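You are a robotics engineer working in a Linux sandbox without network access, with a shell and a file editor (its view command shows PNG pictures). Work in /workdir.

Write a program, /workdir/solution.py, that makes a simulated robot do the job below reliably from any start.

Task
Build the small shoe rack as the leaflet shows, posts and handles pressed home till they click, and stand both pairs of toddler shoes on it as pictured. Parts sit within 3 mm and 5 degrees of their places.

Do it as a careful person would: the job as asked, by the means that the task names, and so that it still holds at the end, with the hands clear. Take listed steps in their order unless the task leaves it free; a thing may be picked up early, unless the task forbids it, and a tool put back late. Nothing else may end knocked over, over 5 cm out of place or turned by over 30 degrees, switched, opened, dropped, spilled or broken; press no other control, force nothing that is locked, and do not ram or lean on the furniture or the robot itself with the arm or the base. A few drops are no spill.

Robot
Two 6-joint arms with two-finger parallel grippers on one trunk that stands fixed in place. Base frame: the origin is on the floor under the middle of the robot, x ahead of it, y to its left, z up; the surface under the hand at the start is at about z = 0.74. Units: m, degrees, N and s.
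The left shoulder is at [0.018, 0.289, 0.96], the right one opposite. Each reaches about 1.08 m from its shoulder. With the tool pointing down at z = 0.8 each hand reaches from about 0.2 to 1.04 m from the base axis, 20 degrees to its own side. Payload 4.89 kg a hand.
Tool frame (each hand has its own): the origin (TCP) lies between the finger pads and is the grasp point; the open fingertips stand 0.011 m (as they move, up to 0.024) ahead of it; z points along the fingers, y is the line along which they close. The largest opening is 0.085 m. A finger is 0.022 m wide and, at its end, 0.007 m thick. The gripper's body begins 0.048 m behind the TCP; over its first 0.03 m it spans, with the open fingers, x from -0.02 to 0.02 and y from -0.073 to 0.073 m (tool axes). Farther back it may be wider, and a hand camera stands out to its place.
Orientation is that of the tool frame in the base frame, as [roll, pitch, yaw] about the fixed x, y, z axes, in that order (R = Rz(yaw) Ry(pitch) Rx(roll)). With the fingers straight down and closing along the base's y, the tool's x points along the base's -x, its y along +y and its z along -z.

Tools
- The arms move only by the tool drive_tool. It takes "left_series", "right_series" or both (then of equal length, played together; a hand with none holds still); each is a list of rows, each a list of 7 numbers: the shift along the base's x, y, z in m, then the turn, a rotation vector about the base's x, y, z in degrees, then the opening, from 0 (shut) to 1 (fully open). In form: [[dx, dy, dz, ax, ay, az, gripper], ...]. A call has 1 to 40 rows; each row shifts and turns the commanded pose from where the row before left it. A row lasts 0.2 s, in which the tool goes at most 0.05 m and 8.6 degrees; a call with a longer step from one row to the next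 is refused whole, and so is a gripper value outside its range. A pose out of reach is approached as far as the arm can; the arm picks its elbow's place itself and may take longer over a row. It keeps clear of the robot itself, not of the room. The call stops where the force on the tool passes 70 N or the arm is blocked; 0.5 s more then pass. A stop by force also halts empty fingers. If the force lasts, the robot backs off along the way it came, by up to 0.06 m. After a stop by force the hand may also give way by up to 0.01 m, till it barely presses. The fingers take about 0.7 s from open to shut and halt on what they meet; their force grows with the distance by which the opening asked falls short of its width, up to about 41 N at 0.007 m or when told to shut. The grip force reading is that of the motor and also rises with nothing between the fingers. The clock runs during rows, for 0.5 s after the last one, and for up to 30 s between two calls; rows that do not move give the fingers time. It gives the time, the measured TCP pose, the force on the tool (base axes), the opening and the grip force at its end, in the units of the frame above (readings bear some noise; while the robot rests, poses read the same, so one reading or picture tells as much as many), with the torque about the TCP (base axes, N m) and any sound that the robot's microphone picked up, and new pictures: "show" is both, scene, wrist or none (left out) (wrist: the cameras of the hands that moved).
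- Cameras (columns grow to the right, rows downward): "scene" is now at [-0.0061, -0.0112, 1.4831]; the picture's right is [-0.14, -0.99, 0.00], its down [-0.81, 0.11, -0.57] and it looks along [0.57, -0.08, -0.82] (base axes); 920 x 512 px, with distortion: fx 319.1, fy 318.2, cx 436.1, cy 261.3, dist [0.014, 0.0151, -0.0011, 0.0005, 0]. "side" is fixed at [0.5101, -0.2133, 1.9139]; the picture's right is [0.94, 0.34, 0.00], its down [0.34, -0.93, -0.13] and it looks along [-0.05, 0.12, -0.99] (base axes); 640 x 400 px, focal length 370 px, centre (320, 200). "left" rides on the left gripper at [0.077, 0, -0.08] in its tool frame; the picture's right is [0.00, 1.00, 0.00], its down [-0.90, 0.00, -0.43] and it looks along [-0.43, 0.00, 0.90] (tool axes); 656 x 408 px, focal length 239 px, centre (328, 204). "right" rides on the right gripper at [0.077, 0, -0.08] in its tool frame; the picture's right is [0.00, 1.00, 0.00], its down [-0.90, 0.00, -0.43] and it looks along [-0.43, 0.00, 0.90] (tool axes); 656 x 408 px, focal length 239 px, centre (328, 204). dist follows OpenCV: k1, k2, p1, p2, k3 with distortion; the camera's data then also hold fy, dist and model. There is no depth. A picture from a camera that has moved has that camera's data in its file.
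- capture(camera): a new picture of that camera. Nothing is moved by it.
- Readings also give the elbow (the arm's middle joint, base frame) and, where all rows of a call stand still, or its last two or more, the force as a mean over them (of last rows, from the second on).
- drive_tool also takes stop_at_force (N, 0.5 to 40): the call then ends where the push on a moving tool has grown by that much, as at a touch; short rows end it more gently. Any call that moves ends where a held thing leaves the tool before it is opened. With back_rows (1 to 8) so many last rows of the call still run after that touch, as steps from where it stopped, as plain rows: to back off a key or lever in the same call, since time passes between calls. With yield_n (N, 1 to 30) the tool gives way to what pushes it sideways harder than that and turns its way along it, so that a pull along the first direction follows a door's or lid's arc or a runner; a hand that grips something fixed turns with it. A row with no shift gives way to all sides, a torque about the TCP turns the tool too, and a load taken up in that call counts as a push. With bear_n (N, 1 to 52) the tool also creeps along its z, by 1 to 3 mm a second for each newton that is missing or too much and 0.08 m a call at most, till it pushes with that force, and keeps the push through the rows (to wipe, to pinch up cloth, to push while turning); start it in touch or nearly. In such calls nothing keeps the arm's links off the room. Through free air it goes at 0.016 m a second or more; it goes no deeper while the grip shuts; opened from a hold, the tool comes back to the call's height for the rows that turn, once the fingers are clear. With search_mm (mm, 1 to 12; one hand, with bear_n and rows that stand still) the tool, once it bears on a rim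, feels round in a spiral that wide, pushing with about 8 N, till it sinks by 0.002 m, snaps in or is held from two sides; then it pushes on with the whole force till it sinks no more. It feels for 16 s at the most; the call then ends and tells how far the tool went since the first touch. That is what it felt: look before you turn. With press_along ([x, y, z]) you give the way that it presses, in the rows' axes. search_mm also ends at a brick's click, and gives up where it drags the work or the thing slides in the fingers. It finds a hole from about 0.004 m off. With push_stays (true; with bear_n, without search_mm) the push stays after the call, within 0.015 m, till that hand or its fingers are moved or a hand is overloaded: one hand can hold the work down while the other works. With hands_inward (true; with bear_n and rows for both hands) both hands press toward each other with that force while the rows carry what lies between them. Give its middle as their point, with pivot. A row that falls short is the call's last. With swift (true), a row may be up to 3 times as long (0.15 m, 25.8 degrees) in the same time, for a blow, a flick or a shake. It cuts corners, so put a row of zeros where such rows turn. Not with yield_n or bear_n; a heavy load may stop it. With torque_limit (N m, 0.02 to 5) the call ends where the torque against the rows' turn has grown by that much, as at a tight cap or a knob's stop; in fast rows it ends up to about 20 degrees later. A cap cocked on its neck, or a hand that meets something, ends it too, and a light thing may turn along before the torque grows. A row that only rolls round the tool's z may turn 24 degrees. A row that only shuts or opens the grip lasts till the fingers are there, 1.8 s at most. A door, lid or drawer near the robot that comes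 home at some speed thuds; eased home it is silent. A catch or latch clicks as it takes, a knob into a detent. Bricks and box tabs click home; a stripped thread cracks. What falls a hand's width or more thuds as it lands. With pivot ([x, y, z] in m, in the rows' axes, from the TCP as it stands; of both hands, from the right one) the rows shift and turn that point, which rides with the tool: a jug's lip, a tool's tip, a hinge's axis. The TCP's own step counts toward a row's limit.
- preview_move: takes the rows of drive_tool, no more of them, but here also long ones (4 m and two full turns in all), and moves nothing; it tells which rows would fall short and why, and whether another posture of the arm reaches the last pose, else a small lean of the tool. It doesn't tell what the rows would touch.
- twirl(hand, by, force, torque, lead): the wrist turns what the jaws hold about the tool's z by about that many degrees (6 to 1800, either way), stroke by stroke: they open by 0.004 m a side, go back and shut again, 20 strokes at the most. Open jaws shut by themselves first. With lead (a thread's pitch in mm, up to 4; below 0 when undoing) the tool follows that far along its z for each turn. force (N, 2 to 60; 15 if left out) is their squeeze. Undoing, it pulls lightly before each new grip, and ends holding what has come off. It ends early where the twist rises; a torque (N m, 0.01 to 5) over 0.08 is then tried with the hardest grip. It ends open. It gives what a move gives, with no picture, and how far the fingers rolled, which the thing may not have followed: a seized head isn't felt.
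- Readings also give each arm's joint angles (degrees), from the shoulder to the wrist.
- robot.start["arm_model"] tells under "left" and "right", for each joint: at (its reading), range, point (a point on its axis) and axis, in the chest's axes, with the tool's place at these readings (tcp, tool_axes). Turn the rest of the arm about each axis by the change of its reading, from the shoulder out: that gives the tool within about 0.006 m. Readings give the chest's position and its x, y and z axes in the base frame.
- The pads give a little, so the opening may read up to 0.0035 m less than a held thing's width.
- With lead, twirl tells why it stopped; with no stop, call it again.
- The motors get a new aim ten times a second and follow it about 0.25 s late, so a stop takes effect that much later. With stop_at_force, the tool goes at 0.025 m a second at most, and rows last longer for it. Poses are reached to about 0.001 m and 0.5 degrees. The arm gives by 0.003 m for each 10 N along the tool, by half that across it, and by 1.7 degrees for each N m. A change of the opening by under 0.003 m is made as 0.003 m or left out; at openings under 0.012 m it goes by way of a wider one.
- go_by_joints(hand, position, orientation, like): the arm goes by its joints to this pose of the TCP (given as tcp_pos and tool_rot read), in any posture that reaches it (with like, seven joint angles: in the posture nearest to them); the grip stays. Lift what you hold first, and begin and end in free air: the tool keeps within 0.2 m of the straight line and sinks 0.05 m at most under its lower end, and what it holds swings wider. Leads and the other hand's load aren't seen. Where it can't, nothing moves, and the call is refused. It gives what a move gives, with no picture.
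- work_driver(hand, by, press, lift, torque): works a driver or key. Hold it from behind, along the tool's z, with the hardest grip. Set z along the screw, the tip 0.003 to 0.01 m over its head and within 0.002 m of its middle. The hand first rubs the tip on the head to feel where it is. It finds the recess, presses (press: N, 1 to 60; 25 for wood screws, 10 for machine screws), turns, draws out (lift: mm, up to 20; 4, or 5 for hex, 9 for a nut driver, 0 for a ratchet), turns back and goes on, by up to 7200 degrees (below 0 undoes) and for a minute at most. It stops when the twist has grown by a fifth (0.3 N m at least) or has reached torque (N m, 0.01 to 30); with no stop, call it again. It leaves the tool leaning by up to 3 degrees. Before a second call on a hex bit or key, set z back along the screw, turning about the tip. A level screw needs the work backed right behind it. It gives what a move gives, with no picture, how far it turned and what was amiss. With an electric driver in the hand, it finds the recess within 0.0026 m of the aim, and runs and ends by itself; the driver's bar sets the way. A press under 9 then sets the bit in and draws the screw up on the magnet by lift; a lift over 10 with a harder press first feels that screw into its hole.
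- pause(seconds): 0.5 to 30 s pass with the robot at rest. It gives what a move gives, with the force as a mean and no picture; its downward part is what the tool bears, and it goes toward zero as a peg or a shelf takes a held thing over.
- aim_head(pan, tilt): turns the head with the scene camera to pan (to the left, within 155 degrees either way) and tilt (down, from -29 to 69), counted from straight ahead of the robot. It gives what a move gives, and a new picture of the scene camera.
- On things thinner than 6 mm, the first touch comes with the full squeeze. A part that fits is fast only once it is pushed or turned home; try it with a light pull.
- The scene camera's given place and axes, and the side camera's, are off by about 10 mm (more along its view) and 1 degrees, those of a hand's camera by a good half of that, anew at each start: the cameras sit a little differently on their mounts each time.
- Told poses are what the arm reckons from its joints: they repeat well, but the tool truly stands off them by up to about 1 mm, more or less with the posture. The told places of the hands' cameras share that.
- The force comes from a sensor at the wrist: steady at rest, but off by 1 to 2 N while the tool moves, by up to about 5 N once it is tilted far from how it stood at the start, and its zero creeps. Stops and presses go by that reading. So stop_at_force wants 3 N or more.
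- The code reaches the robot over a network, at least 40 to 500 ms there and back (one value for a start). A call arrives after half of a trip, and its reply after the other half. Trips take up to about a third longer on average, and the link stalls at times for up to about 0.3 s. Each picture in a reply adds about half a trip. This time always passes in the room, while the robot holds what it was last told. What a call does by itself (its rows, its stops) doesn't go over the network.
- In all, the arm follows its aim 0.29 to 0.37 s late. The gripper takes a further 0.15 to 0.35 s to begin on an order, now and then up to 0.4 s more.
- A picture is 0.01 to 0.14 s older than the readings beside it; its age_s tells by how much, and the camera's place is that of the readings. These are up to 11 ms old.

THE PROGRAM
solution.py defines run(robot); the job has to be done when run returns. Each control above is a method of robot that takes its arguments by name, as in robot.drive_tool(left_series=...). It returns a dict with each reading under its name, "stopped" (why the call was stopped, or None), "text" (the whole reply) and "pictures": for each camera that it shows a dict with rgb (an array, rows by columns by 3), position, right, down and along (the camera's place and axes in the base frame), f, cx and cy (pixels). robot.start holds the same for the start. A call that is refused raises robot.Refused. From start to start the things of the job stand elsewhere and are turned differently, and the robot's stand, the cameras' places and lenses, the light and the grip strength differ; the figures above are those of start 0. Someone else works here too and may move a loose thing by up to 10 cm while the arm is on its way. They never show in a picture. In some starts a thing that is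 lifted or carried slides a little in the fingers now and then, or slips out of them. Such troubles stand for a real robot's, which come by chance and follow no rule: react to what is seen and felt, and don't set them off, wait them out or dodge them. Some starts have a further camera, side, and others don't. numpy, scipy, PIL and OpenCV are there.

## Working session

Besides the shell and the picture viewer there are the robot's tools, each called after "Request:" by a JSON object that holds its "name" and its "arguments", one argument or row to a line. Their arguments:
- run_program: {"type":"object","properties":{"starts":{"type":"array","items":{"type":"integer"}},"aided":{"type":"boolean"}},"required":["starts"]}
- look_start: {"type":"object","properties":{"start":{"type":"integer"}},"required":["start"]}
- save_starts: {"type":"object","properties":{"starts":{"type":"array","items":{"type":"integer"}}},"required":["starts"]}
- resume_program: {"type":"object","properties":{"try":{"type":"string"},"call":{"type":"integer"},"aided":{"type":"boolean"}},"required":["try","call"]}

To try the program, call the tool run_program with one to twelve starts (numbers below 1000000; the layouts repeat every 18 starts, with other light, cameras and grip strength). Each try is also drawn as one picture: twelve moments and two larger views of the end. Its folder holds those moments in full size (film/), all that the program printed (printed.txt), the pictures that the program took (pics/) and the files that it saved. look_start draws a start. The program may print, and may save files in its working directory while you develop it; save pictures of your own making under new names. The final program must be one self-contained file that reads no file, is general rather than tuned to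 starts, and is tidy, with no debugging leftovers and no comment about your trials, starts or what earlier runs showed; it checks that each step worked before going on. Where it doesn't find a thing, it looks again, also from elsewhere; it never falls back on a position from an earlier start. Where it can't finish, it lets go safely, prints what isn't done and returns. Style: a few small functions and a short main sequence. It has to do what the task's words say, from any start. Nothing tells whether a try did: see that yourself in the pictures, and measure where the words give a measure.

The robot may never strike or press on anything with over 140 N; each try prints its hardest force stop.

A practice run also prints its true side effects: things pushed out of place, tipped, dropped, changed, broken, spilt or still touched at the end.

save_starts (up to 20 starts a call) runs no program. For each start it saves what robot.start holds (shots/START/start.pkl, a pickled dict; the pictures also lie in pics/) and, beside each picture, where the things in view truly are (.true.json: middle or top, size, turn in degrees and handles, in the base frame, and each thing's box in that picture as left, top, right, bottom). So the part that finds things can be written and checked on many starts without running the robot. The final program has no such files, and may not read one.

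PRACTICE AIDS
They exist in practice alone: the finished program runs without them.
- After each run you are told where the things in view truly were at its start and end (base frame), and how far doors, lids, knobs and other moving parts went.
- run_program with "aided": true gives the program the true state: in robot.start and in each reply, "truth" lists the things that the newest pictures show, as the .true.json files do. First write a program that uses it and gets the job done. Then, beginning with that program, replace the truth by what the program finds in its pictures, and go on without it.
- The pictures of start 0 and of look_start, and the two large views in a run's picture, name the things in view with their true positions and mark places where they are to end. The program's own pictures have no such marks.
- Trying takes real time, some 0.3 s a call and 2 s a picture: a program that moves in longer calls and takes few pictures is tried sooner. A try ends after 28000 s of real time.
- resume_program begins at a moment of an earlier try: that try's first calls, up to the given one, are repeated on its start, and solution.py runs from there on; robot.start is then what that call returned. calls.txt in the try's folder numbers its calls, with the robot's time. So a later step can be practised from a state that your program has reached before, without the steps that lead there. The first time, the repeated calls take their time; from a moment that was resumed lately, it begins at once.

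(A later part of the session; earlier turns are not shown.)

Request:
{"name": "run_program", "arguments": {
  "starts": [0,4,5,6,7,9,11,12,13,14,15,17],
  "aided": true
}}

```text
start 0: the program ran to its end; ended at 192 s after 103 calls; force stops 0; side effects: none; picture: runs/009_start0/film.png
truly, at the start (base frame, m): bottom tier middle [0.638, -0.065, 0.767], turned -90.0 degrees; end rail middle [0.46, 0.021, 0.773], turned 100.0 degrees; end rail middle [0.453, 0.118, 0.773], turned -90.0 degrees; shelf rod middle [0.548, -0.316, 0.763], turned 0.0 degrees; shelf rod middle [0.548, -0.358, 0.763], turned 0.0 degrees; shelf rod middle [0.548, -0.4, 0.763], turned 0.0 degrees; shelf rod middle [0.548, -0.442, 0.763], turned 0.0 degrees; shelf rod middle [0.548, -0.484, 0.763], turned 0.0 degrees; left pink toddler shoe middle [0.638, 0.21, 0.783], turned 4.0 degrees; right pink toddler shoe middle [0.434, 0.355, 0.783], turned 170.0 degrees; left teal toddler shoe middle [0.657, 0.396, 0.781], turned 30.0 degrees; right teal toddler shoe middle [0.404, 0.201, 0.783], turned 21.0 degrees; rack post middle [0.412, -0.029, 0.812], turned -90.0 degrees; rack post middle [0.484, -0.029, 0.812], turned -90.0 degrees; rack post middle [0.412, -0.101, 0.812], turned -90.0 degrees; rack post middle [0.484, -0.101, 0.812], turned -90.0 degrees
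truly, at the end (base frame, m): bottom tier middle [0.638, -0.065, 0.767], turned -90.0 degrees; end rail middle [0.638, -0.23, 0.89], turned 90.0 degrees; end rail middle [0.638, 0.1, 0.89], turned -90.0 degrees; shelf rod middle [0.548, -0.316, 0.763], turned 0.0 degrees; shelf rod middle [0.548, -0.358, 0.763], turned 0.0 degrees; shelf rod middle [0.548, -0.4, 0.763], turned 0.0 degrees; shelf rod middle [0.548, -0.442, 0.763], turned 0.0 degrees; shelf rod middle [0.548, -0.484, 0.763], turned 0.0 degrees; left pink toddler shoe middle [0.638, 0.21, 0.783], turned 4.0 degrees; right pink toddler shoe middle [0.434, 0.355, 0.783], turned 170.0 degrees; left teal toddler shoe middle [0.657, 0.396, 0.781], turned 31.0 degrees; right teal toddler shoe middle [0.404, 0.201, 0.783], turned 21.0 degrees; rack post middle [0.698, -0.23, 0.824], turned -90.0 degrees; rack post middle [0.578, -0.23, 0.824], turned -89.0 degrees; rack post middle [0.698, 0.1, 0.824], turned -90.0 degrees; rack post middle [0.578, 0.1, 0.824], turned -90.0 degrees
grip [0.4126, -0.1007, 0.8677] 0.6 0.0159 41.1 62.5 []
carry [0.6574, 0.0753, 0.9902] 0.2 0.0159 40.6 65.8 []
  inhand [ 0.5927 -0.1073 55.199 ] 0
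touch [0.698, 0.1001, 0.8809] 1.4 0.0159 40.7 70.8 []
press [0.6985, 0.1002, 0.8794] 24.5 0.0159 41.1 72.7 ['heard: snap']
grip [0.4122, -0.0286, 0.8682] 0.6 0.0159 40.8 84.3 []
carry [0.6574, -0.2053, 0.9901] 0.1 0.0159 41.2 87.6 []
  inhand [ 0.4974  0.3007 56.0992] 0
touch [0.6984, -0.2301, 0.8812] 1.9 0.0159 41.0 92.5 []
press [0.6984, -0.23, 0.8802] 27.8 0.0159 41.1 94.4 ['heard: snap']
grip [0.4835, -0.1011, 0.8679] 1.1 0.0159 41.0 106.8 []
carry [0.5377, 0.0755, 0.9902] 0.2 0.0159 40.6 109.5 []
  inhand [-0.2983 -0.501  58.2   ] 1
touch [0.5781, 0.0997, 0.8835] 2.2 0.0159 40.7 114.3 []
press [0.5777, 0.1002, 0.8822] 26.7 0.0159 40.5 116.3 ['heard: snap']
grip [0.484, -0.0288, 0.868] 0.9 0.0159 40.6 127.6 []
carry [0.5375, -0.2058, 0.99] 0.4 0.0159 40.6 130.4 []
  inhand [-0.5003 -0.1031 55.0003] 0
touch [0.5785, -0.2301, 0.8811] 1.7 0.0159 40.8 135.3 []
press [0.5786, -0.23, 0.88] 31.6 0.0159 41.1 137.2 ['heard: snap']
grip [0.4595, 0.0216, 0.7864] 0.6 0.0259 40.8 155.2 []
carry [0.6378, -0.172, 0.9793] -0.5 0.0259 40.4 158.7 []
  inhand [-0.2     0.0316 18.3   ] 0 90.0
touch [0.6384, -0.2297, 0.9087] 1.2 0.0259 40.4 163.3 []
grip [0.453, 0.1179, 0.7856] 0.2 0.0255 41.2 180.0 []
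carry [0.6377, 0.0424, 0.9806] -0.5 0.0255 40.9 183.4 []
  inhand [-0.2993 -0.3785 12.6007] 0 -90.0
touch [0.6381, 0.0999, 0.9028] 1.4 0.0255 40.4 188.1 []

start 4: the program ran to its end; ended at 192 s after 103 calls; force stops 0; side effects: none; picture: runs/009_start4/film.png
truly, at the start (base frame, m): bottom tier middle [0.588, 0.035, 0.767], turned -90.0 degrees; end rail middle [0.365, 0.156, 0.773], turned -76.0 degrees; end rail middle [0.418, 0.235, 0.773], turned -99.0 degrees; shelf rod middle [0.498, -0.216, 0.763], turned 0.0 degrees; shelf rod middle [0.498, -0.258, 0.763], turned 0.0 degrees; shelf rod middle [0.498, -0.3, 0.763], turned 0.0 degrees; shelf rod middle [0.498, -0.342, 0.763], turned 0.0 degrees; shelf rod middle [0.498, -0.384, 0.763], turned 0.0 degrees; left pink toddler shoe middle [0.588, 0.31, 0.783], turned 4.0 degrees; right pink toddler shoe middle [0.419, 0.463, 0.783], turned 131.0 degrees; left teal toddler shoe middle [0.618, 0.442, 0.783], turned -132.0 degrees; right teal toddler shoe middle [0.405, 0.317, 0.783], turned 174.0 degrees; rack post middle [0.362, 0.071, 0.812], turned -90.0 degrees; rack post middle [0.434, 0.071, 0.812], turned -90.0 degrees; rack post middle [0.362, -0.001, 0.812], turned -90.0 degrees; rack post middle [0.434, -0.001, 0.812], turned -90.0 degrees
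truly, at the end (base frame, m): bottom tier middle [0.588, 0.035, 0.767], turned -90.0 degrees; end rail middle [0.588, -0.13, 0.89], turned -90.0 degrees; end rail middle [0.587, 0.2, 0.89], turned -90.0 degrees; shelf rod middle [0.498, -0.216, 0.763], turned 0.0 degrees; shelf rod middle [0.498, -0.258, 0.763], turned 0.0 degrees; shelf rod middle [0.498, -0.3, 0.763], turned 0.0 degrees; shelf rod middle [0.498, -0.342, 0.763], turned 0.0 degrees; shelf rod middle [0.498, -0.384, 0.763], turned 0.0 degrees; left pink toddler shoe middle [0.588, 0.31, 0.783], turned 4.0 degrees; right pink toddler shoe middle [0.419, 0.463, 0.783], turned 131.0 degrees; left teal toddler shoe middle [0.618, 0.442, 0.783], turned -132.0 degrees; right teal toddler shoe middle [0.405, 0.317, 0.783], turned 174.0 degrees; rack post middle [0.648, -0.13, 0.824], turned -90.0 degrees; rack post middle [0.528, -0.13, 0.824], turned -90.0 degrees; rack post middle [0.648, 0.2, 0.824], turned -90.0 degrees; rack post middle [0.528, 0.2, 0.824], turned -90.0 degrees
grip [0.3616, -0.0012, 0.8685] 0.4 0.0161 25.7 65.2 []
carry [0.6074, 0.1755, 0.989] -0.3 0.0161 25.8 68.5 []
  inhand [-0.4019  0.5031 56.0017] 0
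touch [0.6477, 0.2, 0.8814] 0.9 0.0161 26.0 73.5 []
press [0.648, 0.2, 0.8792] 22.0 0.0161 25.7 75.5 ['heard: snap']
grip [0.3623, 0.0712, 0.8679] 0.3 0.0161 26.0 87.1 []
carry [0.6079, -0.1051, 0.9898] -0.5 0.0161 25.7 90.4 []
  inhand [ 0.6127  0.0075 54.8041] 0
touch [0.6486, -0.1299, 0.881] 1.1 0.0161 26.0 95.4 []
press [0.6487, -0.13, 0.8755] 19.0 0.0161 25.8 97.3 ['heard: snap']
grip [0.4348, -0.0007, 0.8679] 0.5 0.0161 25.8 108.7 []
carry [0.4874, 0.1752, 0.9897] -0.4 0.0161 26.2 111.4 []
  inhand [ 1.3035 -0.0979 55.7026] 1
touch [0.5285, 0.1999, 0.8808] 1.7 0.0161 25.9 116.4 []
press [0.5289, 0.2001, 0.8758] 18.4 0.0161 26.2 118.3 ['heard: snap']
grip [0.4345, 0.0713, 0.868] 0.2 0.0161 25.7 129.3 []
carry [0.488, -0.1052, 0.9904] -0.4 0.0161 25.5 132.1 []
  inhand [ 0.0995 -0.6066 55.4024] 1
touch [0.5281, -0.1295, 0.8813] 0.8 0.0161 26.4 137.1 []
press [0.5288, -0.1299, 0.8758] 21.8 0.0161 26.4 139.0 ['heard: snap']
grip [0.3656, 0.1554, 0.7862] 0.9 0.0259 25.7 156.0 []
carry [0.5876, -0.0728, 0.9799] 0.0 0.0259 26.2 159.7 []
  inhand [ 0.6897 -0.156  12.8961] 0 -90.0
touch [0.5886, -0.1299, 0.903] 1.1 0.0259 25.8 164.7 []
grip [0.4189, 0.235, 0.7853] 1.9 0.0259 25.9 179.6 []
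carry [0.5879, 0.1419, 0.9795] -0.5 0.0259 25.6 182.9 []
  inhand [ 0.9007  0.0937 12.5   ] 0 -91.0
touch [0.5884, 0.2002, 0.9018] 1.2 0.0259 25.4 187.9 []

start 5: the program ran to its end; ended at 180 s after 103 calls; force stops 0; side effects: none; picture: runs/009_start5/film.png
truly, at the start (base frame, m): bottom tier middle [0.692, -0.009, 0.767], turned -91.0 degrees; end rail middle [0.469, 0.12, 0.773], turned -91.0 degrees; end rail middle [0.51, 0.177, 0.773], turned -91.0 degrees; shelf rod middle [0.597, -0.259, 0.763], turned -1.0 degrees; shelf rod middle [0.597, -0.301, 0.763], turned -1.0 degrees; shelf rod middle [0.596, -0.343, 0.763], turned -1.0 degrees; shelf rod middle [0.595, -0.385, 0.763], turned -1.0 degrees; shelf rod middle [0.595, -0.427, 0.763], turned -1.0 degrees; left pink toddler shoe middle [0.697, 0.265, 0.783], turned 3.0 degrees; right pink toddler shoe middle [0.494, 0.411, 0.783], turned -87.0 degrees; left teal toddler shoe middle [0.742, 0.418, 0.783], turned 22.0 degrees; right teal toddler shoe middle [0.522, 0.269, 0.783], turned 6.0 degrees; rack post middle [0.466, 0.031, 0.812], turned -91.0 degrees; rack post middle [0.538, 0.029, 0.812], turned -91.0 degrees; rack post middle [0.465, -0.041, 0.812], turned -91.0 degrees; rack post middle [0.537, -0.043, 0.812], turned -91.0 degrees
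truly, at the end (base frame, m): bottom tier middle [0.692, -0.009, 0.767], turned -91.0 degrees; end rail middle [0.689, -0.174, 0.89], turned -91.0 degrees; end rail middle [0.696, 0.156, 0.886], turned -91.0 degrees; shelf rod middle [0.597, -0.259, 0.763], turned -1.0 degrees; shelf rod middle [0.597, -0.301, 0.763], turned -1.0 degrees; shelf rod middle [0.596, -0.343, 0.763], turned -1.0 degrees; shelf rod middle [0.595, -0.385, 0.763], turned -1.0 degrees; shelf rod middle [0.595, -0.427, 0.763], turned -1.0 degrees; left pink toddler shoe middle [0.697, 0.265, 0.783], turned 3.0 degrees; right pink toddler shoe middle [0.495, 0.411, 0.783], turned -87.0 degrees; left teal toddler shoe middle [0.742, 0.418, 0.783], turned 22.0 degrees; right teal toddler shoe middle [0.522, 0.269, 0.783], turned 6.0 degrees; rack post middle [0.749, -0.175, 0.824], turned -91.0 degrees; rack post middle [0.629, -0.173, 0.824], turned -91.0 degrees; rack post middle [0.793, 0.217, 0.758], turned 151.0 degrees; rack post middle [0.635, 0.157, 0.824], turned -91.0 degrees
grip [0.4651, -0.041, 0.8684] 0.2 0.016 36.0 60.5 []
carry [0.7155, 0.1305, 0.99] -0.7 0.016 36.0 63.8 []
  inhand [ 0.4991 -0.5009 56.    ] 0
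touch [0.748, 0.151, 0.9028] 0.8 0.016 35.6 70.3 []
grip [0.4662, 0.0311, 0.8684] 0.6 0.016 36.2 80.7 []
carry [0.7091, -0.1502, 0.9906] -0.8 0.016 35.5 84.0 []
  inhand [-0.8996  0.3956 55.599 ] 1
touch [0.7489, -0.1751, 0.8816] 1.6 0.016 35.5 88.6 []
press [0.7491, -0.1752, 0.8805] 25.1 0.016 36.1 90.4 ['heard: snap']
grip [0.5369, -0.0431, 0.8679] 0.6 0.016 36.2 101.8 []
carry [0.5945, 0.1323, 0.9898] -1.2 0.016 35.9 104.4 []
  inhand [-0.4979 -0.5956 55.7976] 1
touch [0.6355, 0.1571, 0.8812] 0.4 0.016 35.8 109.1 []
press [0.6348, 0.1571, 0.8798] 24.5 0.016 35.5 110.9 ['heard: snap']
grip [0.5379, 0.0295, 0.8688] 0.1 0.016 36.0 121.4 []
carry [0.5896, -0.1483, 0.9894] -0.2 0.016 36.0 124.1 []
  inhand [-0.3995  0.0054 56.4008] 1
touch [0.629, -0.1733, 0.8818] 0.7 0.016 36.0 128.7 []
press [0.629, -0.1733, 0.8807] 28.6 0.016 35.8 130.5 ['heard: snap']
grip [0.4692, 0.1203, 0.786] 0.1 0.026 35.7 146.9 []
carry [0.6888, -0.1164, 0.98] -0.2 0.026 35.9 150.6 []
  inhand [ 0.7085  0.4014 13.0053] 1 -89.0
touch [0.6891, -0.1742, 0.9031] 1.3 0.026 35.6 155.2 []
grip [0.5101, 0.1779, 0.7864] 0.1 0.0256 36.2 168.7 []
carry [0.6953, 0.0979, 0.9792] -0.9 0.0256 36.3 171.9 []
  inhand [ 0.277  -0.8539 13.2036] 1 -90.0
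touch [0.6946, 0.1558, 0.9025] 0.6 0.0256 35.9 176.6 []

start 6: the program ran to its end; ended at 172 s after 103 calls; force stops 0; side effects: none; picture: runs/009_start6/film.png
truly, at the start (base frame, m): bottom tier middle [0.738, -0.015, 0.767], turned -90.0 degrees; end rail middle [0.553, 0.1, 0.773], turned -90.0 degrees; end rail middle [0.553, 0.168, 0.773], turned -90.0 degrees; shelf rod middle [0.648, -0.266, 0.763], turned 0.0 degrees; shelf rod middle [0.648, -0.308, 0.763], turned 0.0 degrees; shelf rod middle [0.648, -0.35, 0.763], turned 0.0 degrees; shelf rod middle [0.648, -0.392, 0.763], turned 0.0 degrees; shelf rod middle [0.648, -0.434, 0.763], turned 0.0 degrees; left pink toddler shoe middle [0.782, 0.267, 0.783], turned 173.0 degrees; right pink toddler shoe middle [0.536, 0.447, 0.781], turned 79.0 degrees; left teal toddler shoe middle [0.744, 0.422, 0.783], turned 155.0 degrees; right teal toddler shoe middle [0.563, 0.26, 0.783], turned 7.0 degrees; rack post middle [0.512, 0.021, 0.812], turned -90.0 degrees; rack post middle [0.584, 0.021, 0.812], turned -90.0 degrees; rack post middle [0.512, -0.051, 0.812], turned -90.0 degrees; rack post middle [0.584, -0.051, 0.812], turned -90.0 degrees
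truly, at the end (base frame, m): bottom tier middle [0.738, -0.015, 0.767], turned -90.0 degrees; end rail middle [0.738, -0.119, 0.784], turned 88.0 degrees; end rail middle [0.739, 0.15, 0.886], turned -90.0 degrees; shelf rod middle [0.648, -0.266, 0.763], turned 0.0 degrees; shelf rod middle [0.648, -0.308, 0.763], turned 0.0 degrees; shelf rod middle [0.648, -0.35, 0.763], turned 0.0 degrees; shelf rod middle [0.648, -0.392, 0.763], turned 0.0 degrees; shelf rod middle [0.648, -0.434, 0.763], turned 0.0 degrees; left pink toddler shoe middle [0.782, 0.267, 0.783], turned 173.0 degrees; right pink toddler shoe middle [0.534, 0.457, 0.779], turned 84.0 degrees; left teal toddler shoe middle [0.744, 0.422, 0.783], turned 155.0 degrees; right teal toddler shoe middle [0.563, 0.26, 0.783], turned 7.0 degrees; rack post middle [0.798, -0.18, 0.824], turned -90.0 degrees; rack post middle [0.678, -0.18, 0.824], turned -90.0 degrees; rack post middle [0.758, 0.05, 0.758], turned 180.0 degrees; rack post middle [0.678, 0.15, 0.824], turned -90.0 degrees
grip [0.5126, -0.0503, 0.8681] 0.0 0.016 25.5 54.6 []
carry [0.7534, 0.1222, 0.9895] -0.8 0.016 25.4 57.7 []
  inhand [ 0.4    -0.1031 55.5003] 1
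touch [0.7698, 0.1324, 0.9376] -0.6 0.016 26.1 62.5 []
grip [0.5121, 0.0214, 0.8685] 0.4 0.016 25.8 72.5 []
carry [0.7579, -0.1552, 0.9902] -0.5 0.016 25.5 75.7 []
  inhand [-0.0944 -0.6045 56.2025] 1
touch [0.798, -0.18, 0.8815] 1.3 0.016 25.9 80.4 []
press [0.7984, -0.1801, 0.8771] 18.9 0.016 26.1 82.2 ['heard: snap']
grip [0.5842, -0.0511, 0.8678] 0.4 0.016 25.6 92.8 []
carry [0.6374, 0.126, 0.9903] -0.6 0.016 25.8 95.5 []
  inhand [ 0.4    -0.0965 55.2999] 0
touch [0.6781, 0.1497, 0.881] 0.9 0.016 26.0 100.2 []
press [0.6783, 0.1503, 0.8794] 22.6 0.016 26.2 102.0 ['heard: snap']
grip [0.5841, 0.0212, 0.8682] -0.5 0.016 25.9 112.7 []
carry [0.638, -0.1556, 0.9896] -0.3 0.016 25.8 115.4 []
  inhand [ 0.   0.6 55.6] 0
touch [0.6785, -0.1796, 0.8812] 1.2 0.016 25.8 120.0 []
press [0.6787, -0.18, 0.8756] 18.3 0.016 25.6 121.8 ['heard: snap']
grip [0.5531, 0.0996, 0.7868] 0.9 0.026 25.9 138.4 []
carry [0.7378, -0.1228, 0.9795] 0.3 0.026 25.4 142.1 []
  inhand [ 0.8516 -0.1452 14.4977] 0 -90.0
touch [0.7377, -0.1699, 0.9236] 1.7 0.026 25.8 147.4 []
grip [0.5534, 0.1678, 0.7857] 0.9 0.026 26.0 160.5 []
carry [0.738, 0.0914, 0.9796] -0.4 0.026 25.2 163.7 []
  inhand [ 0.9539  0.6255 12.6023] 1 -90.0
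touch [0.7382, 0.1501, 0.9017] 0.3 0.0255 25.7 168.4 []

start 7: the program ran to its end; ended at 199 s after 103 calls; force stops 0; side effects: none; picture: runs/009_start7/film.png
truly, at the start (base frame, m): bottom tier middle [0.543, -0.052, 0.767], turned -89.0 degrees; end rail middle [0.357, 0.06, 0.773], turned -89.0 degrees; end rail middle [0.356, 0.128, 0.773], turned -89.0 degrees; shelf rod middle [0.457, -0.304, 0.763], turned 1.0 degrees; shelf rod middle [0.457, -0.346, 0.763], turned 1.0 degrees; shelf rod middle [0.458, -0.388, 0.763], turned 1.0 degrees; shelf rod middle [0.458, -0.43, 0.763], turned 1.0 degrees; shelf rod middle [0.459, -0.472, 0.763], turned 1.0 degrees; left pink toddler shoe middle [0.539, 0.222, 0.783], turned 5.0 degrees; right pink toddler shoe middle [0.358, 0.356, 0.783], turned -134.0 degrees; left teal toddler shoe middle [0.588, 0.363, 0.783], turned 7.0 degrees; right teal toddler shoe middle [0.364, 0.221, 0.783], turned 8.0 degrees; rack post middle [0.317, -0.019, 0.812], turned -89.0 degrees; rack post middle [0.389, -0.018, 0.812], turned -89.0 degrees; rack post middle [0.318, -0.091, 0.812], turned -89.0 degrees; rack post middle [0.39, -0.09, 0.812], turned -89.0 degrees
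truly, at the end (base frame, m): bottom tier middle [0.543, -0.052, 0.767], turned -89.0 degrees; end rail middle [0.546, -0.217, 0.89], turned -89.0 degrees; end rail middle [0.54, 0.113, 0.89], turned -89.0 degrees; shelf rod middle [0.457, -0.304, 0.763], turned 1.0 degrees; shelf rod middle [0.457, -0.346, 0.763], turned 1.0 degrees; shelf rod middle [0.458, -0.388, 0.763], turned 1.0 degrees; shelf rod middle [0.458, -0.43, 0.763], turned 1.0 degrees; shelf rod middle [0.459, -0.472, 0.763], turned 1.0 degrees; left pink toddler shoe middle [0.539, 0.222, 0.783], turned 5.0 degrees; right pink toddler shoe middle [0.358, 0.356, 0.783], turned -134.0 degrees; left teal toddler shoe middle [0.588, 0.363, 0.783], turned 7.0 degrees; right teal toddler shoe middle [0.364, 0.221, 0.783], turned 8.0 degrees; rack post middle [0.601, 0.114, 0.824], turned -78.0 degrees; rack post middle [0.481, 0.112, 0.824], turned -89.0 degrees; rack post middle [0.606, -0.216, 0.824], turned -89.0 degrees; rack post middle [0.486, -0.218, 0.824], turned -89.0 degrees
grip [0.3172, -0.0187, 0.8679] 0.6 0.0161 33.1 67.1 []
carry [0.56, 0.089, 0.9897] -1.2 0.0155 32.8 70.3 []
  inhand [ 0.0972 -0.1944 55.6996] 0
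touch [0.6004, 0.1137, 0.8812] 0.1 0.0155 33.2 75.5 []
press [0.6013, 0.1136, 0.88] 26.0 0.0155 33.2 77.5 ['heard: snap']
grip [0.3182, -0.0906, 0.8683] -0.1 0.0161 32.6 90.2 []
carry [0.5659, -0.1912, 0.9896] -0.9 0.0161 33.1 93.5 []
  inhand [ 0.997   0.2    55.5983] 0
touch [0.6059, -0.2162, 0.8817] 1.1 0.0161 32.7 98.6 []
press [0.6064, -0.2163, 0.8796] 27.9 0.0161 32.1 100.5 ['heard: snap']
grip [0.3894, -0.0186, 0.8683] -0.4 0.0161 33.3 113.1 []
carry [0.4396, 0.0879, 0.99] -1.5 0.0161 32.8 115.7 []
  inhand [ 0.6972  0.2986 55.9982] 1
touch [0.4809, 0.1123, 0.8815] 1.1 0.0161 32.8 120.8 []
press [0.4815, 0.112, 0.88] 27.7 0.0161 32.5 122.9 ['heard: snap']
grip [0.39, -0.09, 0.8685] -0.4 0.0161 32.9 135.1 []
carry [0.4463, -0.1934, 0.9898] -0.5 0.0161 33.0 137.8 []
  inhand [ 0.2993  0.4979 55.7992] 0
touch [0.4857, -0.2176, 0.8815] 0.8 0.0161 33.2 142.9 []
press [0.4864, -0.2177, 0.8781] 25.7 0.0161 32.9 145.0 ['heard: snap']
grip [0.3568, 0.0601, 0.7866] 0.2 0.026 32.8 162.6 []
carry [0.545, -0.1592, 0.9797] -0.6 0.026 33.2 166.4 []
  inhand [ 0.0236  0.2239 13.6996] 0 -90.0
touch [0.5456, -0.2172, 0.9035] 1.5 0.026 32.9 171.5 []
grip [0.356, 0.1274, 0.7855] -0.3 0.026 33.1 186.6 []
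carry [0.5398, 0.0543, 0.98] -0.4 0.026 33.0 190.0 []
  inhand [ 0.8407  0.7014 11.9971] 1 -90.0
touch [0.5406, 0.1125, 0.9023] 1.4 0.026 32.9 195.1 []

start 9: the program ran to its end; ended at 166 s after 103 calls; force stops 0; side effects: none; picture: runs/009_start9/film.png
truly, at the start (base frame, m): bottom tier middle [0.693, -0.026, 0.767], turned -90.0 degrees; end rail middle [0.508, 0.09, 0.773], turned -90.0 degrees; end rail middle [0.509, 0.158, 0.773], turned -90.0 degrees; shelf rod middle [0.601, -0.277, 0.763], turned 0.0 degrees; shelf rod middle [0.601, -0.319, 0.763], turned 0.0 degrees; shelf rod middle [0.601, -0.361, 0.763], turned 0.0 degrees; shelf rod middle [0.6, -0.403, 0.763], turned 0.0 degrees; shelf rod middle [0.6, -0.445, 0.763], turned 0.0 degrees; left pink toddler shoe middle [0.689, 0.452, 0.778], turned -22.0 degrees; right pink toddler shoe middle [0.496, 0.379, 0.783], turned 149.0 degrees; left teal toddler shoe middle [0.68, 0.31, 0.783], turned -179.0 degrees; right teal toddler shoe middle [0.523, 0.233, 0.783], turned -12.0 degrees; rack post middle [0.467, 0.011, 0.812], turned -90.0 degrees; rack post middle [0.539, 0.011, 0.812], turned -90.0 degrees; rack post middle [0.466, -0.061, 0.812], turned -90.0 degrees; rack post middle [0.538, -0.061, 0.812], turned -90.0 degrees
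truly, at the end (base frame, m): bottom tier middle [0.693, -0.026, 0.767], turned -90.0 degrees; end rail middle [0.692, -0.191, 0.89], turned -90.0 degrees; end rail middle [0.693, 0.138, 0.89], turned -90.0 degrees; shelf rod middle [0.601, -0.277, 0.763], turned 0.0 degrees; shelf rod middle [0.601, -0.319, 0.763], turned 0.0 degrees; shelf rod middle [0.601, -0.361, 0.763], turned 0.0 degrees; shelf rod middle [0.6, -0.403, 0.763], turned 0.0 degrees; shelf rod middle [0.6, -0.445, 0.763], turned 0.0 degrees; left pink toddler shoe middle [0.689, 0.452, 0.778], turned -22.0 degrees; right pink toddler shoe middle [0.496, 0.379, 0.783], turned 149.0 degrees; left teal toddler shoe middle [0.68, 0.31, 0.783], turned -179.0 degrees; right teal toddler shoe middle [0.523, 0.233, 0.783], turned -12.0 degrees; rack post middle [0.752, -0.191, 0.824], turned -90.0 degrees; rack post middle [0.632, -0.191, 0.824], turned -90.0 degrees; rack post middle [0.754, 0.139, 0.824], turned -73.0 degrees; rack post middle [0.634, 0.139, 0.824], turned -90.0 degrees
grip [0.4659, -0.0611, 0.8676] 0.2 0.0159 41.4 53.5 []
carry [0.7134, 0.1144, 0.9898] -1.0 0.0159 41.8 56.6 []
  inhand [-0.5993 -0.401  54.8   ] 0
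touch [0.7527, 0.1386, 0.8804] 0.5 0.0159 41.8 63.5 []
press [0.7532, 0.1384, 0.8791] 21.8 0.0159 41.1 65.2 ['heard: snap']
grip [0.4671, 0.0113, 0.8685] -0.3 0.0159 41.2 74.9 []
carry [0.7131, -0.1663, 0.9903] -0.9 0.0159 41.7 78.0 []
  inhand [ 0.9029  0.2037 56.3039] 0
touch [0.753, -0.191, 0.8816] 0.8 0.0159 41.7 82.2 []
press [0.7531, -0.1913, 0.8805] 23.6 0.0159 42.3 83.9 ['heard: snap']
grip [0.5377, -0.061, 0.8689] 0.1 0.0159 41.7 94.1 []
carry [0.5934, 0.1146, 0.9893] -1.2 0.0159 41.4 96.6 []
  inhand [-0.6972 -0.601  56.2989] 0
touch [0.6331, 0.1391, 0.8818] 0.5 0.0159 41.3 100.7 []
press [0.6328, 0.1389, 0.8805] 24.4 0.0159 41.7 102.4 ['heard: snap']
grip [0.5387, 0.0108, 0.8679] 0.3 0.0159 40.9 111.8 []
carry [0.5932, -0.1662, 0.9901] -0.8 0.0159 41.9 114.2 []
  inhand [ 0.2003  0.1035 55.1003] 0
touch [0.6331, -0.1909, 0.881] 0.5 0.0159 41.8 118.4 []
press [0.6331, -0.1907, 0.8797] 28.9 0.0159 41.9 120.1 ['heard: snap']
grip [0.5085, 0.0904, 0.7856] 2.2 0.0259 41.9 135.1 []
carry [0.6928, -0.1336, 0.9805] 0.9 0.0259 42.2 138.6 []
  inhand [ 0.7764 -1.4    13.5014] 0 -90.0
touch [0.6931, -0.1902, 0.9032] 0.9 0.0259 41.9 142.7 []
grip [0.5087, 0.1575, 0.7861] 1.1 0.0259 41.7 155.6 []
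carry [0.6935, 0.0813, 0.9799] 0.4 0.0259 41.5 158.7 []
  inhand [ 0.522  -1.3494 13.8945] 0 -91.0
touch [0.6935, 0.1394, 0.9036] 2.5 0.0259 41.6 162.8 []

start 11: the program ran to its end; ended at 155 s after 99 calls; force stops 0; side effects: none; picture: runs/009_start11/film.png
truly, at the start (base frame, m): bottom tier middle [0.688, -0.015, 0.767], turned -90.0 degrees; end rail middle [0.503, 0.1, 0.773], turned -90.0 degrees; end rail middle [0.503, 0.168, 0.773], turned -90.0 degrees; shelf rod middle [0.598, -0.266, 0.763], turned 0.0 degrees; shelf rod middle [0.598, -0.308, 0.763], turned 0.0 degrees; shelf rod middle [0.598, -0.35, 0.763], turned 0.0 degrees; shelf rod middle [0.598, -0.392, 0.763], turned 0.0 degrees; shelf rod middle [0.598, -0.434, 0.763], turned 0.0 degrees; left pink toddler shoe middle [0.688, 0.26, 0.783], turned 4.0 degrees; right pink toddler shoe middle [0.488, 0.407, 0.783], turned 160.0 degrees; left teal toddler shoe middle [0.741, 0.35, 0.783], turned -7.0 degrees; right teal toddler shoe middle [0.513, 0.26, 0.783], turned 7.0 degrees; rack post middle [0.462, 0.021, 0.812], turned -90.0 degrees; rack post middle [0.534, 0.021, 0.812], turned -90.0 degrees; rack post middle [0.462, -0.051, 0.812], turned -90.0 degrees; rack post middle [0.534, -0.051, 0.812], turned -90.0 degrees
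truly, at the end (base frame, m): bottom tier middle [0.688, -0.015, 0.767], turned -90.0 degrees; end rail middle [0.689, -0.18, 0.886], turned -90.0 degrees; end rail middle [0.687, 0.15, 0.89], turned -90.0 degrees; shelf rod middle [0.598, -0.266, 0.763], turned 0.0 degrees; shelf rod middle [0.598, -0.308, 0.763], turned 0.0 degrees; shelf rod middle [0.598, -0.35, 0.763], turned 0.0 degrees; shelf rod middle [0.598, -0.392, 0.763], turned 0.0 degrees; shelf rod middle [0.598, -0.434, 0.763], turned 0.0 degrees; left pink toddler shoe middle [0.688, 0.26, 0.783], turned 4.0 degrees; right pink toddler shoe middle [0.488, 0.407, 0.783], turned 160.0 degrees; left teal toddler shoe middle [0.741, 0.35, 0.783], turned -7.0 degrees; right teal toddler shoe middle [0.513, 0.26, 0.783], turned 7.0 degrees; rack post middle [0.59, -0.058, 0.758], turned 28.0 degrees; rack post middle [0.628, -0.18, 0.824], turned -90.0 degrees; rack post middle [0.748, 0.15, 0.826], turned -93.0 degrees; rack post middle [0.628, 0.15, 0.824], turned -90.0 degrees
grip [0.4617, -0.0509, 0.8683] 0.3 0.0159 35.8 54.0 []
carry [0.708, 0.1255, 0.99] -0.8 0.0159 35.8 57.1 []
  inhand [-0.0009  0.5    56.    ] 0
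touch [0.7464, 0.148, 0.8999] -1.0 0.0159 35.9 63.1 []
grip [0.4621, 0.0214, 0.868] 0.2 0.0159 36.1 72.6 []
STOP stopped in row 8 (right hand): the held thing left the tool; the commanded pose is now the measured one
carry [0.6038, -0.0809, 0.9942] -0.3 0.0 28.6 74.6 ['heard: thud']
  inhand [ 67.8359  29.0636 183.0751] 0
LOST [{'name': 'rack post', 'centre': [0.537, -0.032, 0.813], 'size': [0.016, 0.016, 0.125], 'yaw': -101.0, 'tilt': 7, 'foot_top_z': [0.749, 0.876]}, {'name': 'rack post', 'centre': [0.534, 0.021, 0.812], 'size': [0.016, 0.016, 0.125], 'yaw': -90.0, 'tilt': 0, 'foot_top_z': [0.75, 0.875]}, {'name': 'rack post', 'centre': [0.748, 0.15, 0.826], 'size': [0.016, 0.016, 0.125], 'yaw': -93.0, 'tilt': 0, 'foot_top_z': [0.763, 0.888]}, {'name': 'rack post', 'centre': [0.534, -0.051, 0.812], 'size': [0.016, 0.016, 0.125], 'yaw': -90.0, 'tilt': 0, 'foot_top_z': [0.75, 0.875]}]
grip [0.5341, -0.0509, 0.8676] 0.4 0.0159 35.6 82.1 []
carry [0.5881, 0.1254, 0.9898] -0.6 0.0159 35.5 84.6 []
  inhand [ 0.0051 -0.3998 54.8001] 0
touch [0.6281, 0.1504, 0.8809] 0.9 0.0159 36.1 88.7 []
press [0.6286, 0.1502, 0.8795] 24.9 0.0159 36.1 90.4 ['heard: snap']
grip [0.5344, 0.0213, 0.8678] 0.6 0.0159 35.9 100.5 []
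carry [0.5882, -0.1553, 0.9904] -0.4 0.0159 36.3 103.0 []
  inhand [ 0.4901 -0.6033 55.3993] 1
touch [0.6283, -0.1803, 0.8809] 1.6 0.0159 35.2 107.2 []
press [0.6284, -0.1802, 0.8794] 28.8 0.0159 35.9 108.9 ['heard: snap']
grip [0.5031, 0.1013, 0.7865] 0.2 0.0261 36.0 124.3 []
carry [0.6878, -0.1231, 0.9793] 0.1 0.0255 36.2 127.8 []
  inhand [ 0.7529  0.1056 13.3027] 0 -90.0
touch [0.6882, -0.18, 0.9032] 1.6 0.0255 36.0 131.9 []
grip [0.5038, 0.1685, 0.7854] 1.0 0.0255 36.1 144.9 []
carry [0.6874, 0.0913, 0.9807] 0.3 0.0255 35.8 148.0 []
  inhand [ 0.4438 -0.2564 12.6995] 0 -90.0
touch [0.6885, 0.1497, 0.9034] 2.5 0.0255 35.3 152.1 []

start 12: the program ran to its end; ended at 199 s after 103 calls; force stops 0; side effects: none; picture: runs/009_start12/film.png
truly, at the start (base frame, m): bottom tier middle [0.641, 0.041, 0.767], turned -90.0 degrees; end rail middle [0.441, 0.132, 0.773], turned -72.0 degrees; end rail middle [0.456, 0.223, 0.773], turned -90.0 degrees; shelf rod middle [0.552, -0.211, 0.763], turned 0.0 degrees; shelf rod middle [0.552, -0.253, 0.763], turned 0.0 degrees; shelf rod middle [0.552, -0.295, 0.763], turned 0.0 degrees; shelf rod middle [0.552, -0.337, 0.763], turned 0.0 degrees; shelf rod middle [0.552, -0.379, 0.763], turned 0.0 degrees; left pink toddler shoe middle [0.641, 0.315, 0.783], turned 4.0 degrees; right pink toddler shoe middle [0.438, 0.496, 0.783], turned 68.0 degrees; left teal toddler shoe middle [0.634, 0.517, 0.779], turned 99.0 degrees; right teal toddler shoe middle [0.416, 0.33, 0.783], turned 179.0 degrees; rack post middle [0.415, 0.076, 0.812], turned -90.0 degrees; rack post middle [0.487, 0.076, 0.812], turned -90.0 degrees; rack post middle [0.415, 0.004, 0.812], turned -90.0 degrees; rack post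 middle [0.487, 0.004, 0.812], turned -90.0 degrees
truly, at the end (base frame, m): bottom tier middle [0.641, 0.041, 0.767], turned -90.0 degrees; end rail middle [0.641, -0.124, 0.89], turned -90.0 degrees; end rail middle [0.641, 0.206, 0.89], turned -90.0 degrees; shelf rod middle [0.552, -0.211, 0.763], turned 0.0 degrees; shelf rod middle [0.552, -0.253, 0.763], turned 0.0 degrees; shelf rod middle [0.552, -0.295, 0.763], turned 0.0 degrees; shelf rod middle [0.552, -0.337, 0.763], turned 0.0 degrees; shelf rod middle [0.552, -0.379, 0.763], turned 0.0 degrees; left pink toddler shoe middle [0.641, 0.315, 0.783], turned 4.0 degrees; right pink toddler shoe middle [0.436, 0.509, 0.78], turned 82.0 degrees; left teal toddler shoe middle [0.635, 0.519, 0.779], turned 98.0 degrees; right teal toddler shoe middle [0.416, 0.33, 0.783], turned 179.0 degrees; rack post middle [0.702, -0.124, 0.824], turned -90.0 degrees; rack post middle [0.582, -0.125, 0.826], turned -91.0 degrees; rack post middle [0.701, 0.206, 0.826], turned -94.0 degrees; rack post middle [0.581, 0.206, 0.824], turned -90.0 degrees
grip [0.4149, 0.0038, 0.8678] 0.0 0.0159 44.2 67.7 []
carry [0.6606, 0.181, 0.9901] 0.1 0.0159 43.8 71.1 []
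  inhand [-0.3021 -0.2944 56.0998] 1
touch [0.6982, 0.2047, 0.8993] -0.7 0.0159 44.0 78.4 []
grip [0.4152, 0.0766, 0.8684] 0.2 0.0159 44.0 91.2 []
carry [0.6608, -0.0996, 0.9897] -0.7 0.0159 43.8 94.7 []
  inhand [-0.1958  0.6014 55.7   ] 0
touch [0.7015, -0.124, 0.8818] 0.8 0.0159 43.7 100.0 []
press [0.7018, -0.1243, 0.8805] 26.7 0.0159 43.4 102.0 ['heard: snap']
grip [0.4876, 0.0041, 0.8674] -0.2 0.0159 44.2 114.7 []
carry [0.5405, 0.1813, 0.99] 0.0 0.0159 43.9 117.5 []
  inhand [ 0.404   0.508  55.0029] 0
touch [0.5811, 0.2056, 0.8812] 1.5 0.0159 43.8 122.8 []
press [0.5812, 0.2056, 0.88] 24.5 0.0159 43.8 124.9 ['heard: snap']
grip [0.4868, 0.0764, 0.8675] 0.8 0.0159 43.4 137.1 []
carry [0.5413, -0.0998, 0.9906] -0.2 0.0159 43.6 140.0 []
  inhand [-0.6047  0.8953 54.5997] 0
touch [0.5816, -0.1239, 0.8985] -0.4 0.0159 44.0 144.5 []
grip [0.4414, 0.1321, 0.7856] 0.7 0.0255 44.3 162.3 []
carry [0.6405, -0.0656, 0.9801] -0.3 0.0255 43.9 165.9 []
  inhand [-0.4543 -0.4229 13.1009] 1 -90.0
touch [0.6411, -0.1241, 0.9042] 1.6 0.0255 43.9 171.0 []
grip [0.4552, 0.2226, 0.7862] 0.8 0.0259 43.4 185.7 []
carry [0.6413, 0.1483, 0.9793] -0.4 0.0259 44.0 189.2 []
  inhand [-0.6536 -0.3    13.3024] 1 -90.0
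touch [0.6408, 0.2055, 0.904] 0.7 0.0259 43.5 194.2 []

start 13: the program ran to its end; ended at 195 s after 103 calls; force stops 0; side effects: none; picture: runs/009_start13/film.png
truly, at the start (base frame, m): bottom tier middle [0.543, -0.087, 0.767], turned -89.0 degrees; end rail middle [0.366, -0.006, 0.773], turned 94.0 degrees; end rail middle [0.357, 0.094, 0.773], turned -89.0 degrees; shelf rod middle [0.456, -0.339, 0.763], turned 1.0 degrees; shelf rod middle [0.456, -0.381, 0.763], turned 1.0 degrees; shelf rod middle [0.457, -0.423, 0.763], turned 1.0 degrees; shelf rod middle [0.457, -0.465, 0.763], turned 1.0 degrees; shelf rod middle [0.458, -0.507, 0.763], turned 1.0 degrees; left pink toddler shoe middle [0.424, 0.389, 0.778], turned -180.0 degrees; right pink toddler shoe middle [0.365, 0.287, 0.783], turned -5.0 degrees; left teal toddler shoe middle [0.516, 0.237, 0.783], turned 117.0 degrees; right teal toddler shoe middle [0.348, 0.18, 0.783], turned 161.0 degrees; rack post middle [0.317, -0.053, 0.812], turned -89.0 degrees; rack post middle [0.389, -0.052, 0.812], turned -89.0 degrees; rack post middle [0.318, -0.125, 0.812], turned -89.0 degrees; rack post middle [0.39, -0.124, 0.812], turned -89.0 degrees
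truly, at the end (base frame, m): bottom tier middle [0.544, -0.087, 0.767], turned -89.0 degrees; end rail middle [0.547, -0.252, 0.89], turned 91.0 degrees; end rail middle [0.541, 0.078, 0.89], turned -89.0 degrees; shelf rod middle [0.456, -0.339, 0.763], turned 1.0 degrees; shelf rod middle [0.457, -0.381, 0.763], turned 1.0 degrees; shelf rod middle [0.457, -0.423, 0.763], turned 1.0 degrees; shelf rod middle [0.457, -0.465, 0.763], turned 1.0 degrees; shelf rod middle [0.458, -0.507, 0.763], turned 1.0 degrees; left pink toddler shoe middle [0.424, 0.389, 0.778], turned -180.0 degrees; right pink toddler shoe middle [0.365, 0.287, 0.783], turned -5.0 degrees; left teal toddler shoe middle [0.516, 0.237, 0.783], turned 117.0 degrees; right teal toddler shoe middle [0.348, 0.18, 0.783], turned 161.0 degrees; rack post middle [0.601, 0.079, 0.826], turned -89.0 degrees; rack post middle [0.481, 0.077, 0.824], turned -89.0 degrees; rack post middle [0.606, -0.251, 0.824], turned -89.0 degrees; rack post middle [0.486, -0.253, 0.824], turned -89.0 degrees
grip [0.3175, -0.0527, 0.8679] 0.7 0.0158 43.2 66.4 []
carry [0.5598, 0.0541, 0.9896] -0.2 0.0158 42.8 69.6 []
  inhand [ 0.8969  0.0927 55.5985] 0
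touch [0.6004, 0.0785, 0.8992] -0.2 0.0158 42.7 74.0 []
grip [0.3185, -0.1253, 0.8685] 0.3 0.0158 42.9 86.1 []
carry [0.5663, -0.2261, 0.9892] 0.0 0.0158 41.7 89.3 []
  inhand [ 0.4016  0.3032 58.1987] 0
touch [0.6054, -0.2513, 0.8835] 1.2 0.0158 42.6 94.3 []
press [0.6065, -0.2512, 0.8822] 29.5 0.0158 42.2 96.3 ['heard: snap']
grip [0.3888, -0.0519, 0.8685] 0.3 0.0158 42.7 108.5 []
carry [0.4401, 0.052, 0.99] -1.0 0.0158 42.5 111.1 []
  inhand [-0.8023  0.0993 56.0014] 1
touch [0.4807, 0.0773, 0.8817] 2.3 0.0158 42.3 116.1 []
press [0.4811, 0.0776, 0.8804] 29.0 0.0158 42.7 118.1 ['heard: snap']
grip [0.3898, -0.1238, 0.8674] 0.1 0.0158 42.9 129.8 []
carry [0.4461, -0.2287, 0.9906] -0.4 0.0158 43.0 132.4 []
  inhand [-0.0007  0.7005 55.6001] 0
touch [0.4861, -0.2529, 0.8808] 2.1 0.0158 42.9 137.4 []
press [0.4861, -0.2528, 0.878] 30.7 0.0158 42.6 139.4 ['heard: snap']
grip [0.3664, -0.0052, 0.7871] 0.7 0.0261 42.6 157.4 []
carry [0.5455, -0.1953, 0.9796] -0.5 0.0261 42.8 161.0 []
  inhand [ 0.4995  0.3264 14.5995] 0 90.0
touch [0.5472, -0.252, 0.9043] 0.4 0.0261 43.1 166.0 []
grip [0.3573, 0.0937, 0.786] -0.1 0.0261 42.5 181.7 []
carry [0.5413, 0.0198, 0.9795] -0.4 0.0261 42.9 185.1 []
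  inhand [ 0.3229  0.1775 13.4998] 0 -90.0
touch [0.542, 0.0781, 0.9041] 1.5 0.0261 43.0 190.2 []

start 14: the program ran to its end; ended at 185 s after 103 calls; force stops 0; side effects: none; picture: runs/009_start14/film.png
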